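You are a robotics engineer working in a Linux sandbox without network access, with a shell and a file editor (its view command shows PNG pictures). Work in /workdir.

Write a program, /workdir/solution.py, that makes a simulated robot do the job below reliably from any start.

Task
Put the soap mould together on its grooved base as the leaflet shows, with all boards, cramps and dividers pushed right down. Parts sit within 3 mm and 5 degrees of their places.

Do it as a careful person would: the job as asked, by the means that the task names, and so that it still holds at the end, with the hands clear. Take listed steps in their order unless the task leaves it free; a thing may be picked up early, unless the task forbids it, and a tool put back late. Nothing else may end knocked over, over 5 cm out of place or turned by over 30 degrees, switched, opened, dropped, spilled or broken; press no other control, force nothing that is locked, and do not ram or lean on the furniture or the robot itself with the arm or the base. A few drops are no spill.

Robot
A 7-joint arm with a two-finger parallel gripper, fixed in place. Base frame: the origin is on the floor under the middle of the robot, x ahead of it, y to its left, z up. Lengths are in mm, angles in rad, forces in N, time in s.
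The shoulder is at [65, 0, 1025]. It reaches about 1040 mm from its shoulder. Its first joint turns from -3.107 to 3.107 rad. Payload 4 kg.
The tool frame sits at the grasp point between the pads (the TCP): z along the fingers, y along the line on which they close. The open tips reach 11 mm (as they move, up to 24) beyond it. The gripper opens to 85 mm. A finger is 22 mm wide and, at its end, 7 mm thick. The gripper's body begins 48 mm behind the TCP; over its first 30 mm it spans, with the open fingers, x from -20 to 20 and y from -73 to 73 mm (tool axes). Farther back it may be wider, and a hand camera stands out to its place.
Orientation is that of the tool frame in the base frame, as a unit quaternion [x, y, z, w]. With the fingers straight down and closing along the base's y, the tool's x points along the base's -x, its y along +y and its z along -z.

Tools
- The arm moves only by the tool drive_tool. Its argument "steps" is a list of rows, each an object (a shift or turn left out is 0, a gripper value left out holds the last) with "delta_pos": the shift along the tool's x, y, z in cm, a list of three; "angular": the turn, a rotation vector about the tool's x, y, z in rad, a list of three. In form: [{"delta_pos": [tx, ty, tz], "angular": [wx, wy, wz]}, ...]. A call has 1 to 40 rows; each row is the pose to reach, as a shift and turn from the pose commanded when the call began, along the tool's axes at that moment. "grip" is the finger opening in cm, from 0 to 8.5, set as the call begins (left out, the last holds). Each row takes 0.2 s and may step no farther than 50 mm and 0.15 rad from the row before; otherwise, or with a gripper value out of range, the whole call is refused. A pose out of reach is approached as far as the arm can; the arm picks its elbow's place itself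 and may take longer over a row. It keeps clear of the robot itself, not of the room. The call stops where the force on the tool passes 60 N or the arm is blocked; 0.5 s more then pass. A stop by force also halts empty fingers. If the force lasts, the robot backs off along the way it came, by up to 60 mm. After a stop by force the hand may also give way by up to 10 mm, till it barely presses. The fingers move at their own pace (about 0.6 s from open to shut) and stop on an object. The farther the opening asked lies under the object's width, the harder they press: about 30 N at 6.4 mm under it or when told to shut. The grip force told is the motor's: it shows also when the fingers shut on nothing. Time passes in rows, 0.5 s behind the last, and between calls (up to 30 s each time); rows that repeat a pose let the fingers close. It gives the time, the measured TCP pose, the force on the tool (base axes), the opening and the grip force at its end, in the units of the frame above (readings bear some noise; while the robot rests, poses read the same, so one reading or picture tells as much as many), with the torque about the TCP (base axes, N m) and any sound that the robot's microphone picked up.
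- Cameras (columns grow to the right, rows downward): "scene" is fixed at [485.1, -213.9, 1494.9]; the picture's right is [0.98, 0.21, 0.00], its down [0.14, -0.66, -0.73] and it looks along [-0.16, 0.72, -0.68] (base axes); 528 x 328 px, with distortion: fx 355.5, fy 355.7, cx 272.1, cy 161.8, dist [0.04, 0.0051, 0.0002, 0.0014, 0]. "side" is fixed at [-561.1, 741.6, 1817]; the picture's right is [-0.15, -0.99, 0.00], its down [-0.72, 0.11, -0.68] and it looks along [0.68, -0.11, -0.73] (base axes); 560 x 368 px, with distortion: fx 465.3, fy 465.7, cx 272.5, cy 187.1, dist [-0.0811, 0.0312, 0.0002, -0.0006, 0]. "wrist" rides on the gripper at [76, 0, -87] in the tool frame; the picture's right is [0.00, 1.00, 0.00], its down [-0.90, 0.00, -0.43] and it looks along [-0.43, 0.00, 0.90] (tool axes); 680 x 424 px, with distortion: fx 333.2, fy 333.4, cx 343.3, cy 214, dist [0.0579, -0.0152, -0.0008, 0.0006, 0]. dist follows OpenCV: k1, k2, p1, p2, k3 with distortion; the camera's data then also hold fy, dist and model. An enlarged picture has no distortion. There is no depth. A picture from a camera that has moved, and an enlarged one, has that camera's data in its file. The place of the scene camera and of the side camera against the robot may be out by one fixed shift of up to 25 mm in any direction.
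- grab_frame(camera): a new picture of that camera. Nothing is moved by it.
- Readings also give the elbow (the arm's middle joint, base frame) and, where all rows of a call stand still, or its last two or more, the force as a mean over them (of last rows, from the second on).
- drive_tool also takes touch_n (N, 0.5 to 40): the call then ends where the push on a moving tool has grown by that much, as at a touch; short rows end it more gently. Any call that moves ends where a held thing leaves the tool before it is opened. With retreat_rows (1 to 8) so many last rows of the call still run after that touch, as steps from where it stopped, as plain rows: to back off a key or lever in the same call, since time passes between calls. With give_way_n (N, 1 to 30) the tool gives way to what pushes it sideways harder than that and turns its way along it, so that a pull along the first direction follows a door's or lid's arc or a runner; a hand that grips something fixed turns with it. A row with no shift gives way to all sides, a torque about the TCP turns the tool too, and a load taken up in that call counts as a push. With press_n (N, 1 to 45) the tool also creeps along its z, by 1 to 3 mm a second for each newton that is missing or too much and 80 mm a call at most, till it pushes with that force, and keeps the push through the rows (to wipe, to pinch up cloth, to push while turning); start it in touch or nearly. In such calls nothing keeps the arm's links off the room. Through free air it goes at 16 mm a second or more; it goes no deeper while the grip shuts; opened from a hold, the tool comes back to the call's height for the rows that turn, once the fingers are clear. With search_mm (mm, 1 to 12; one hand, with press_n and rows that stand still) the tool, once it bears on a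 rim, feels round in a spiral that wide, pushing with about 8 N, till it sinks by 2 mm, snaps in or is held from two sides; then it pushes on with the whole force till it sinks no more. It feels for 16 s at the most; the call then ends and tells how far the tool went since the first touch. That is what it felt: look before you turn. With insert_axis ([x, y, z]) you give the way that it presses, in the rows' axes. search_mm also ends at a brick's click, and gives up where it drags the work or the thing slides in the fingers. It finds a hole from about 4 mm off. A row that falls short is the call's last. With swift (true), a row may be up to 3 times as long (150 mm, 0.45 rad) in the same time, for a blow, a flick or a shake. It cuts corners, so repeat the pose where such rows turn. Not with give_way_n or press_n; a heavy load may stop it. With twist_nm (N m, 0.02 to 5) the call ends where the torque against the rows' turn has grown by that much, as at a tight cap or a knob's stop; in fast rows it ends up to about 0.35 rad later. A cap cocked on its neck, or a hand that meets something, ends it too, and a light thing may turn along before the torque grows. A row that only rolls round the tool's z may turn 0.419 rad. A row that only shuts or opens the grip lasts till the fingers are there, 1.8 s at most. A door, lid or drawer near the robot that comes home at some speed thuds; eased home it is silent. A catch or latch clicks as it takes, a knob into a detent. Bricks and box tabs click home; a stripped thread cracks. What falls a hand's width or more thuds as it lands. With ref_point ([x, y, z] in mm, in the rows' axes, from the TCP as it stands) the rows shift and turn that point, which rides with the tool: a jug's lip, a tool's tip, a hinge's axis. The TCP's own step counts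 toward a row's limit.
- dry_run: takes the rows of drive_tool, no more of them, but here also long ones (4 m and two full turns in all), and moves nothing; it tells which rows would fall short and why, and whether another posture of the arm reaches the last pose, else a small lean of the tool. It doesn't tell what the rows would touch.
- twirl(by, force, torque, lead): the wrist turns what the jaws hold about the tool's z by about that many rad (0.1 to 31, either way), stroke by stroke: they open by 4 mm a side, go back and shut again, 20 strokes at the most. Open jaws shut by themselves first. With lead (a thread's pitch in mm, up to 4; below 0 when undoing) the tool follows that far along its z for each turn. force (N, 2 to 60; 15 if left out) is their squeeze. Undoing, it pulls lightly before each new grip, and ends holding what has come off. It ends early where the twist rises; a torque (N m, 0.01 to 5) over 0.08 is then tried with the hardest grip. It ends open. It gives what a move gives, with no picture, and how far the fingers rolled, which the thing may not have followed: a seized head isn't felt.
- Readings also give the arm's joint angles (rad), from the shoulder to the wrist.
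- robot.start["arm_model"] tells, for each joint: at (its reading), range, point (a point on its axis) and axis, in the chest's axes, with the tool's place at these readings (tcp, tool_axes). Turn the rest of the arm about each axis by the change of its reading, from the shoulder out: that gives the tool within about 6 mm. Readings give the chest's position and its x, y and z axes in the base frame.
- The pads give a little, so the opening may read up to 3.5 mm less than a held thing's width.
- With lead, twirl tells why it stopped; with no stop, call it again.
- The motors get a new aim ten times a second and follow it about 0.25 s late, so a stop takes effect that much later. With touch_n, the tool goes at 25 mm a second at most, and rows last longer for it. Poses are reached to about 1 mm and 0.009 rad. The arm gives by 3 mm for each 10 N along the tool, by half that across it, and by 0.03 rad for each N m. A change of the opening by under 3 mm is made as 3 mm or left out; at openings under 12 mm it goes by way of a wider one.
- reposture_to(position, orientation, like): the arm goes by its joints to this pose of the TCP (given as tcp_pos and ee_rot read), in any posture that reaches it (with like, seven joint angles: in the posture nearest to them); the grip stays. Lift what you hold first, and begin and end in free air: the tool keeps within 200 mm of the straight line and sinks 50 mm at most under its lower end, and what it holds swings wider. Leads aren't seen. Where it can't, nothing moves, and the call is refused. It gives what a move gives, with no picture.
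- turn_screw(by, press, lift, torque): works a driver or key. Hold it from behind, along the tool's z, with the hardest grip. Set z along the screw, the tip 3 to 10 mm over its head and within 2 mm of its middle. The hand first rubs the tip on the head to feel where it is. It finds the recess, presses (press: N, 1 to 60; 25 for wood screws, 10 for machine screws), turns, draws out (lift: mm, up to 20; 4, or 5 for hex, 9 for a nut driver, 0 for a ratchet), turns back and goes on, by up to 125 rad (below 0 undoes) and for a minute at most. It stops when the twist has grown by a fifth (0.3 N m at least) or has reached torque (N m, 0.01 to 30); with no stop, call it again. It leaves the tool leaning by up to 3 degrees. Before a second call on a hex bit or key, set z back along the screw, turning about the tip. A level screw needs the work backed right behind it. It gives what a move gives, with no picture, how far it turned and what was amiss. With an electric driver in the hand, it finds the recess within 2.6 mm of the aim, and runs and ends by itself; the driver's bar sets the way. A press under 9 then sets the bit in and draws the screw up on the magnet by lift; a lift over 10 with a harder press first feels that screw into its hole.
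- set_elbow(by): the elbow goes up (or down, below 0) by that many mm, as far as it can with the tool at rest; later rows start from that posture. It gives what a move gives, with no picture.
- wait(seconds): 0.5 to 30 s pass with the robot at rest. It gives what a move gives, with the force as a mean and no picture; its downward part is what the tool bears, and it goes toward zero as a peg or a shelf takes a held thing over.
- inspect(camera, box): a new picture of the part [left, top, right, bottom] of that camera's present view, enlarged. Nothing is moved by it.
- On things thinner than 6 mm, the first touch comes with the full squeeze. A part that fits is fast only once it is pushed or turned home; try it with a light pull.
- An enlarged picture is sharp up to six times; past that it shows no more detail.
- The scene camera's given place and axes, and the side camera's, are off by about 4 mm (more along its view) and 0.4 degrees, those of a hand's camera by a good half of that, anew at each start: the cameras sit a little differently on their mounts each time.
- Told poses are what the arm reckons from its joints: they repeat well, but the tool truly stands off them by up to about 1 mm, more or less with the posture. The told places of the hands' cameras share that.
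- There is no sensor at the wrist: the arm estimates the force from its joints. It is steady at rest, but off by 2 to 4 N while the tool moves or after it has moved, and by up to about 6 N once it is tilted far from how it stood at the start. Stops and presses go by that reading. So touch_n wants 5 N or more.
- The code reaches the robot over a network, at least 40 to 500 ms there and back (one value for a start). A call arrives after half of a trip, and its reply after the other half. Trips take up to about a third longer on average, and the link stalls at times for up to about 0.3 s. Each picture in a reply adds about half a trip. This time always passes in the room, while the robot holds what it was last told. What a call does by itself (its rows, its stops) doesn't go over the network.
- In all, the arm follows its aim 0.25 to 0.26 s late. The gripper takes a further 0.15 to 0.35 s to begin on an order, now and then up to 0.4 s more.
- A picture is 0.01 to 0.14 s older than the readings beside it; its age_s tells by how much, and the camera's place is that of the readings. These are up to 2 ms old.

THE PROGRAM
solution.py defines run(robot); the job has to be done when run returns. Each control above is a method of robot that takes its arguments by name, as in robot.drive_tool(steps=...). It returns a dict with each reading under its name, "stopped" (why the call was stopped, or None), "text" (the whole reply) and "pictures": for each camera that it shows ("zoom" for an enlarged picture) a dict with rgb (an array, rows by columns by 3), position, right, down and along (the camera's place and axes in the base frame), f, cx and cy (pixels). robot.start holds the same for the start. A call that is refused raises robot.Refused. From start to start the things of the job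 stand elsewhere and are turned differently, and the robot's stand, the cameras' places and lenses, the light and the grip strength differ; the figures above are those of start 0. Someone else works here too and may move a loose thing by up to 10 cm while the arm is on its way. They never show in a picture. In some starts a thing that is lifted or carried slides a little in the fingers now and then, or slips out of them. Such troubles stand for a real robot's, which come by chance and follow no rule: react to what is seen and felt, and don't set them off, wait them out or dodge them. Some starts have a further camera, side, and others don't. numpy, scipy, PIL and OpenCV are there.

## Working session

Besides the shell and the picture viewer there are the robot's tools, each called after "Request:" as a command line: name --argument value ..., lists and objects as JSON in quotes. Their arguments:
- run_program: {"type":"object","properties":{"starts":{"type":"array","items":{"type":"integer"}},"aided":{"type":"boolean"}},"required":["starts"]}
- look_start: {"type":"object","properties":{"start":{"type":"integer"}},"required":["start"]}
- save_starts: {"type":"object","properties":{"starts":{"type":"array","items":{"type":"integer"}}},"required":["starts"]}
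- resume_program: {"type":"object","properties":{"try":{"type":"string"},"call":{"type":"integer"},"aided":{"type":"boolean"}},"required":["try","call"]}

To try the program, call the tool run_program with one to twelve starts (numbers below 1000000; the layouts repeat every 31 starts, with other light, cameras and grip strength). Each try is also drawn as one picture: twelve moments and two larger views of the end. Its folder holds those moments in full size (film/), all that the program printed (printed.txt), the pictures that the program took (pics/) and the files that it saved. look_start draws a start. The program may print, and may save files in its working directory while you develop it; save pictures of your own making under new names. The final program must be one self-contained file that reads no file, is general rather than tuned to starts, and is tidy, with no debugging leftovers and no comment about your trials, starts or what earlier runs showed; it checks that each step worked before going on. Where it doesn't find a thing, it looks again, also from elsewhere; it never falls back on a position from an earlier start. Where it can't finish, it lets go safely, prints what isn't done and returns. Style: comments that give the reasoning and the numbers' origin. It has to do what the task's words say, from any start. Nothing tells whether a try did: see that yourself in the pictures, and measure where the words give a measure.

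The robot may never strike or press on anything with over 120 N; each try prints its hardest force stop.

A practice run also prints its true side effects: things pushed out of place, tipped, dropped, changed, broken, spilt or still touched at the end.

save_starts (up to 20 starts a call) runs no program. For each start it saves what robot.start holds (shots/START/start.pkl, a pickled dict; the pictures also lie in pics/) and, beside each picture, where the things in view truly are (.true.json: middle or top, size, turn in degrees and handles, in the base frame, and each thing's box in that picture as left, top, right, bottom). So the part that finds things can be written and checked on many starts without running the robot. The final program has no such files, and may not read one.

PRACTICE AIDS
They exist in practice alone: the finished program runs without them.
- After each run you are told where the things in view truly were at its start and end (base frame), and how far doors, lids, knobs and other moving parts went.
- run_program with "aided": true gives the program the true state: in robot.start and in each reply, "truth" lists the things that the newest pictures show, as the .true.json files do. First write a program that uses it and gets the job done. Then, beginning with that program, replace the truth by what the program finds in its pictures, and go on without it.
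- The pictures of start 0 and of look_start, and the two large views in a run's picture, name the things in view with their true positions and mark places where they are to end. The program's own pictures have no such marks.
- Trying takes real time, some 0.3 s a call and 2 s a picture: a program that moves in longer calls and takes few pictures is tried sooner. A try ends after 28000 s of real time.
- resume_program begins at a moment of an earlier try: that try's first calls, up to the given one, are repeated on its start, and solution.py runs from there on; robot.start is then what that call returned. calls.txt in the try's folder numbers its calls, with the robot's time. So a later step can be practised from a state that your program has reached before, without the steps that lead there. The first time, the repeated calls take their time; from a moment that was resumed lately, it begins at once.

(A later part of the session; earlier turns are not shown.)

View /workdir/tmp/a.png

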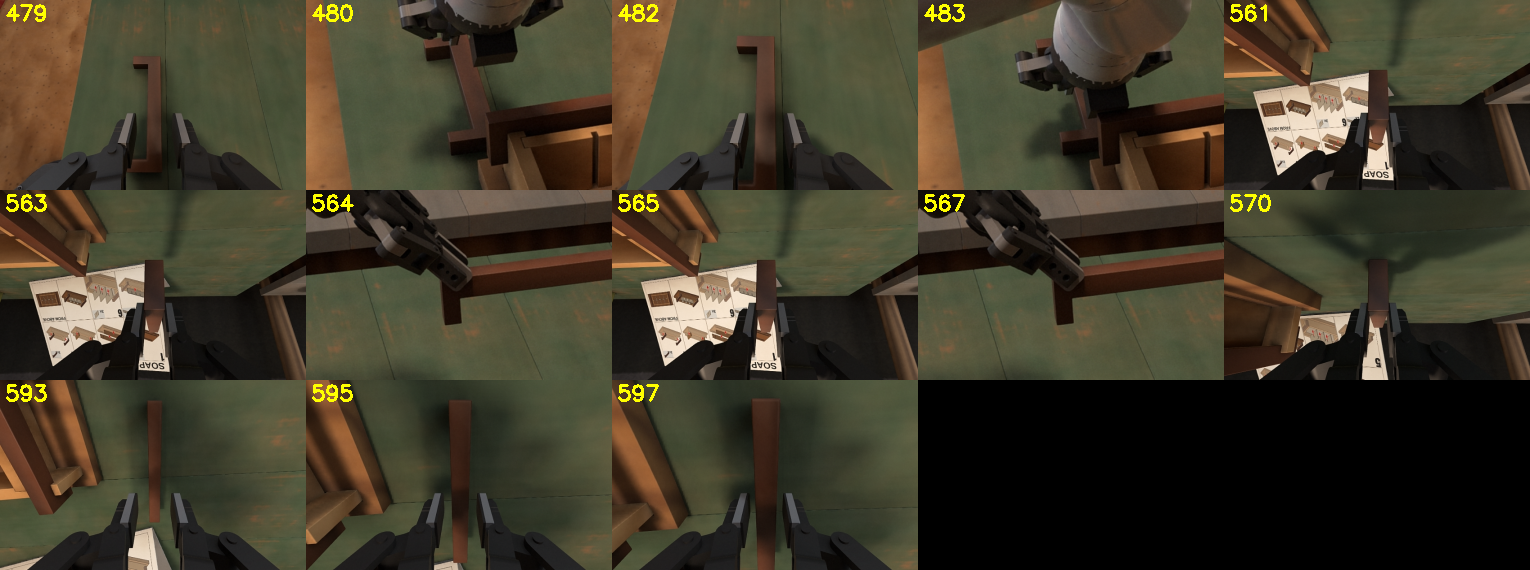

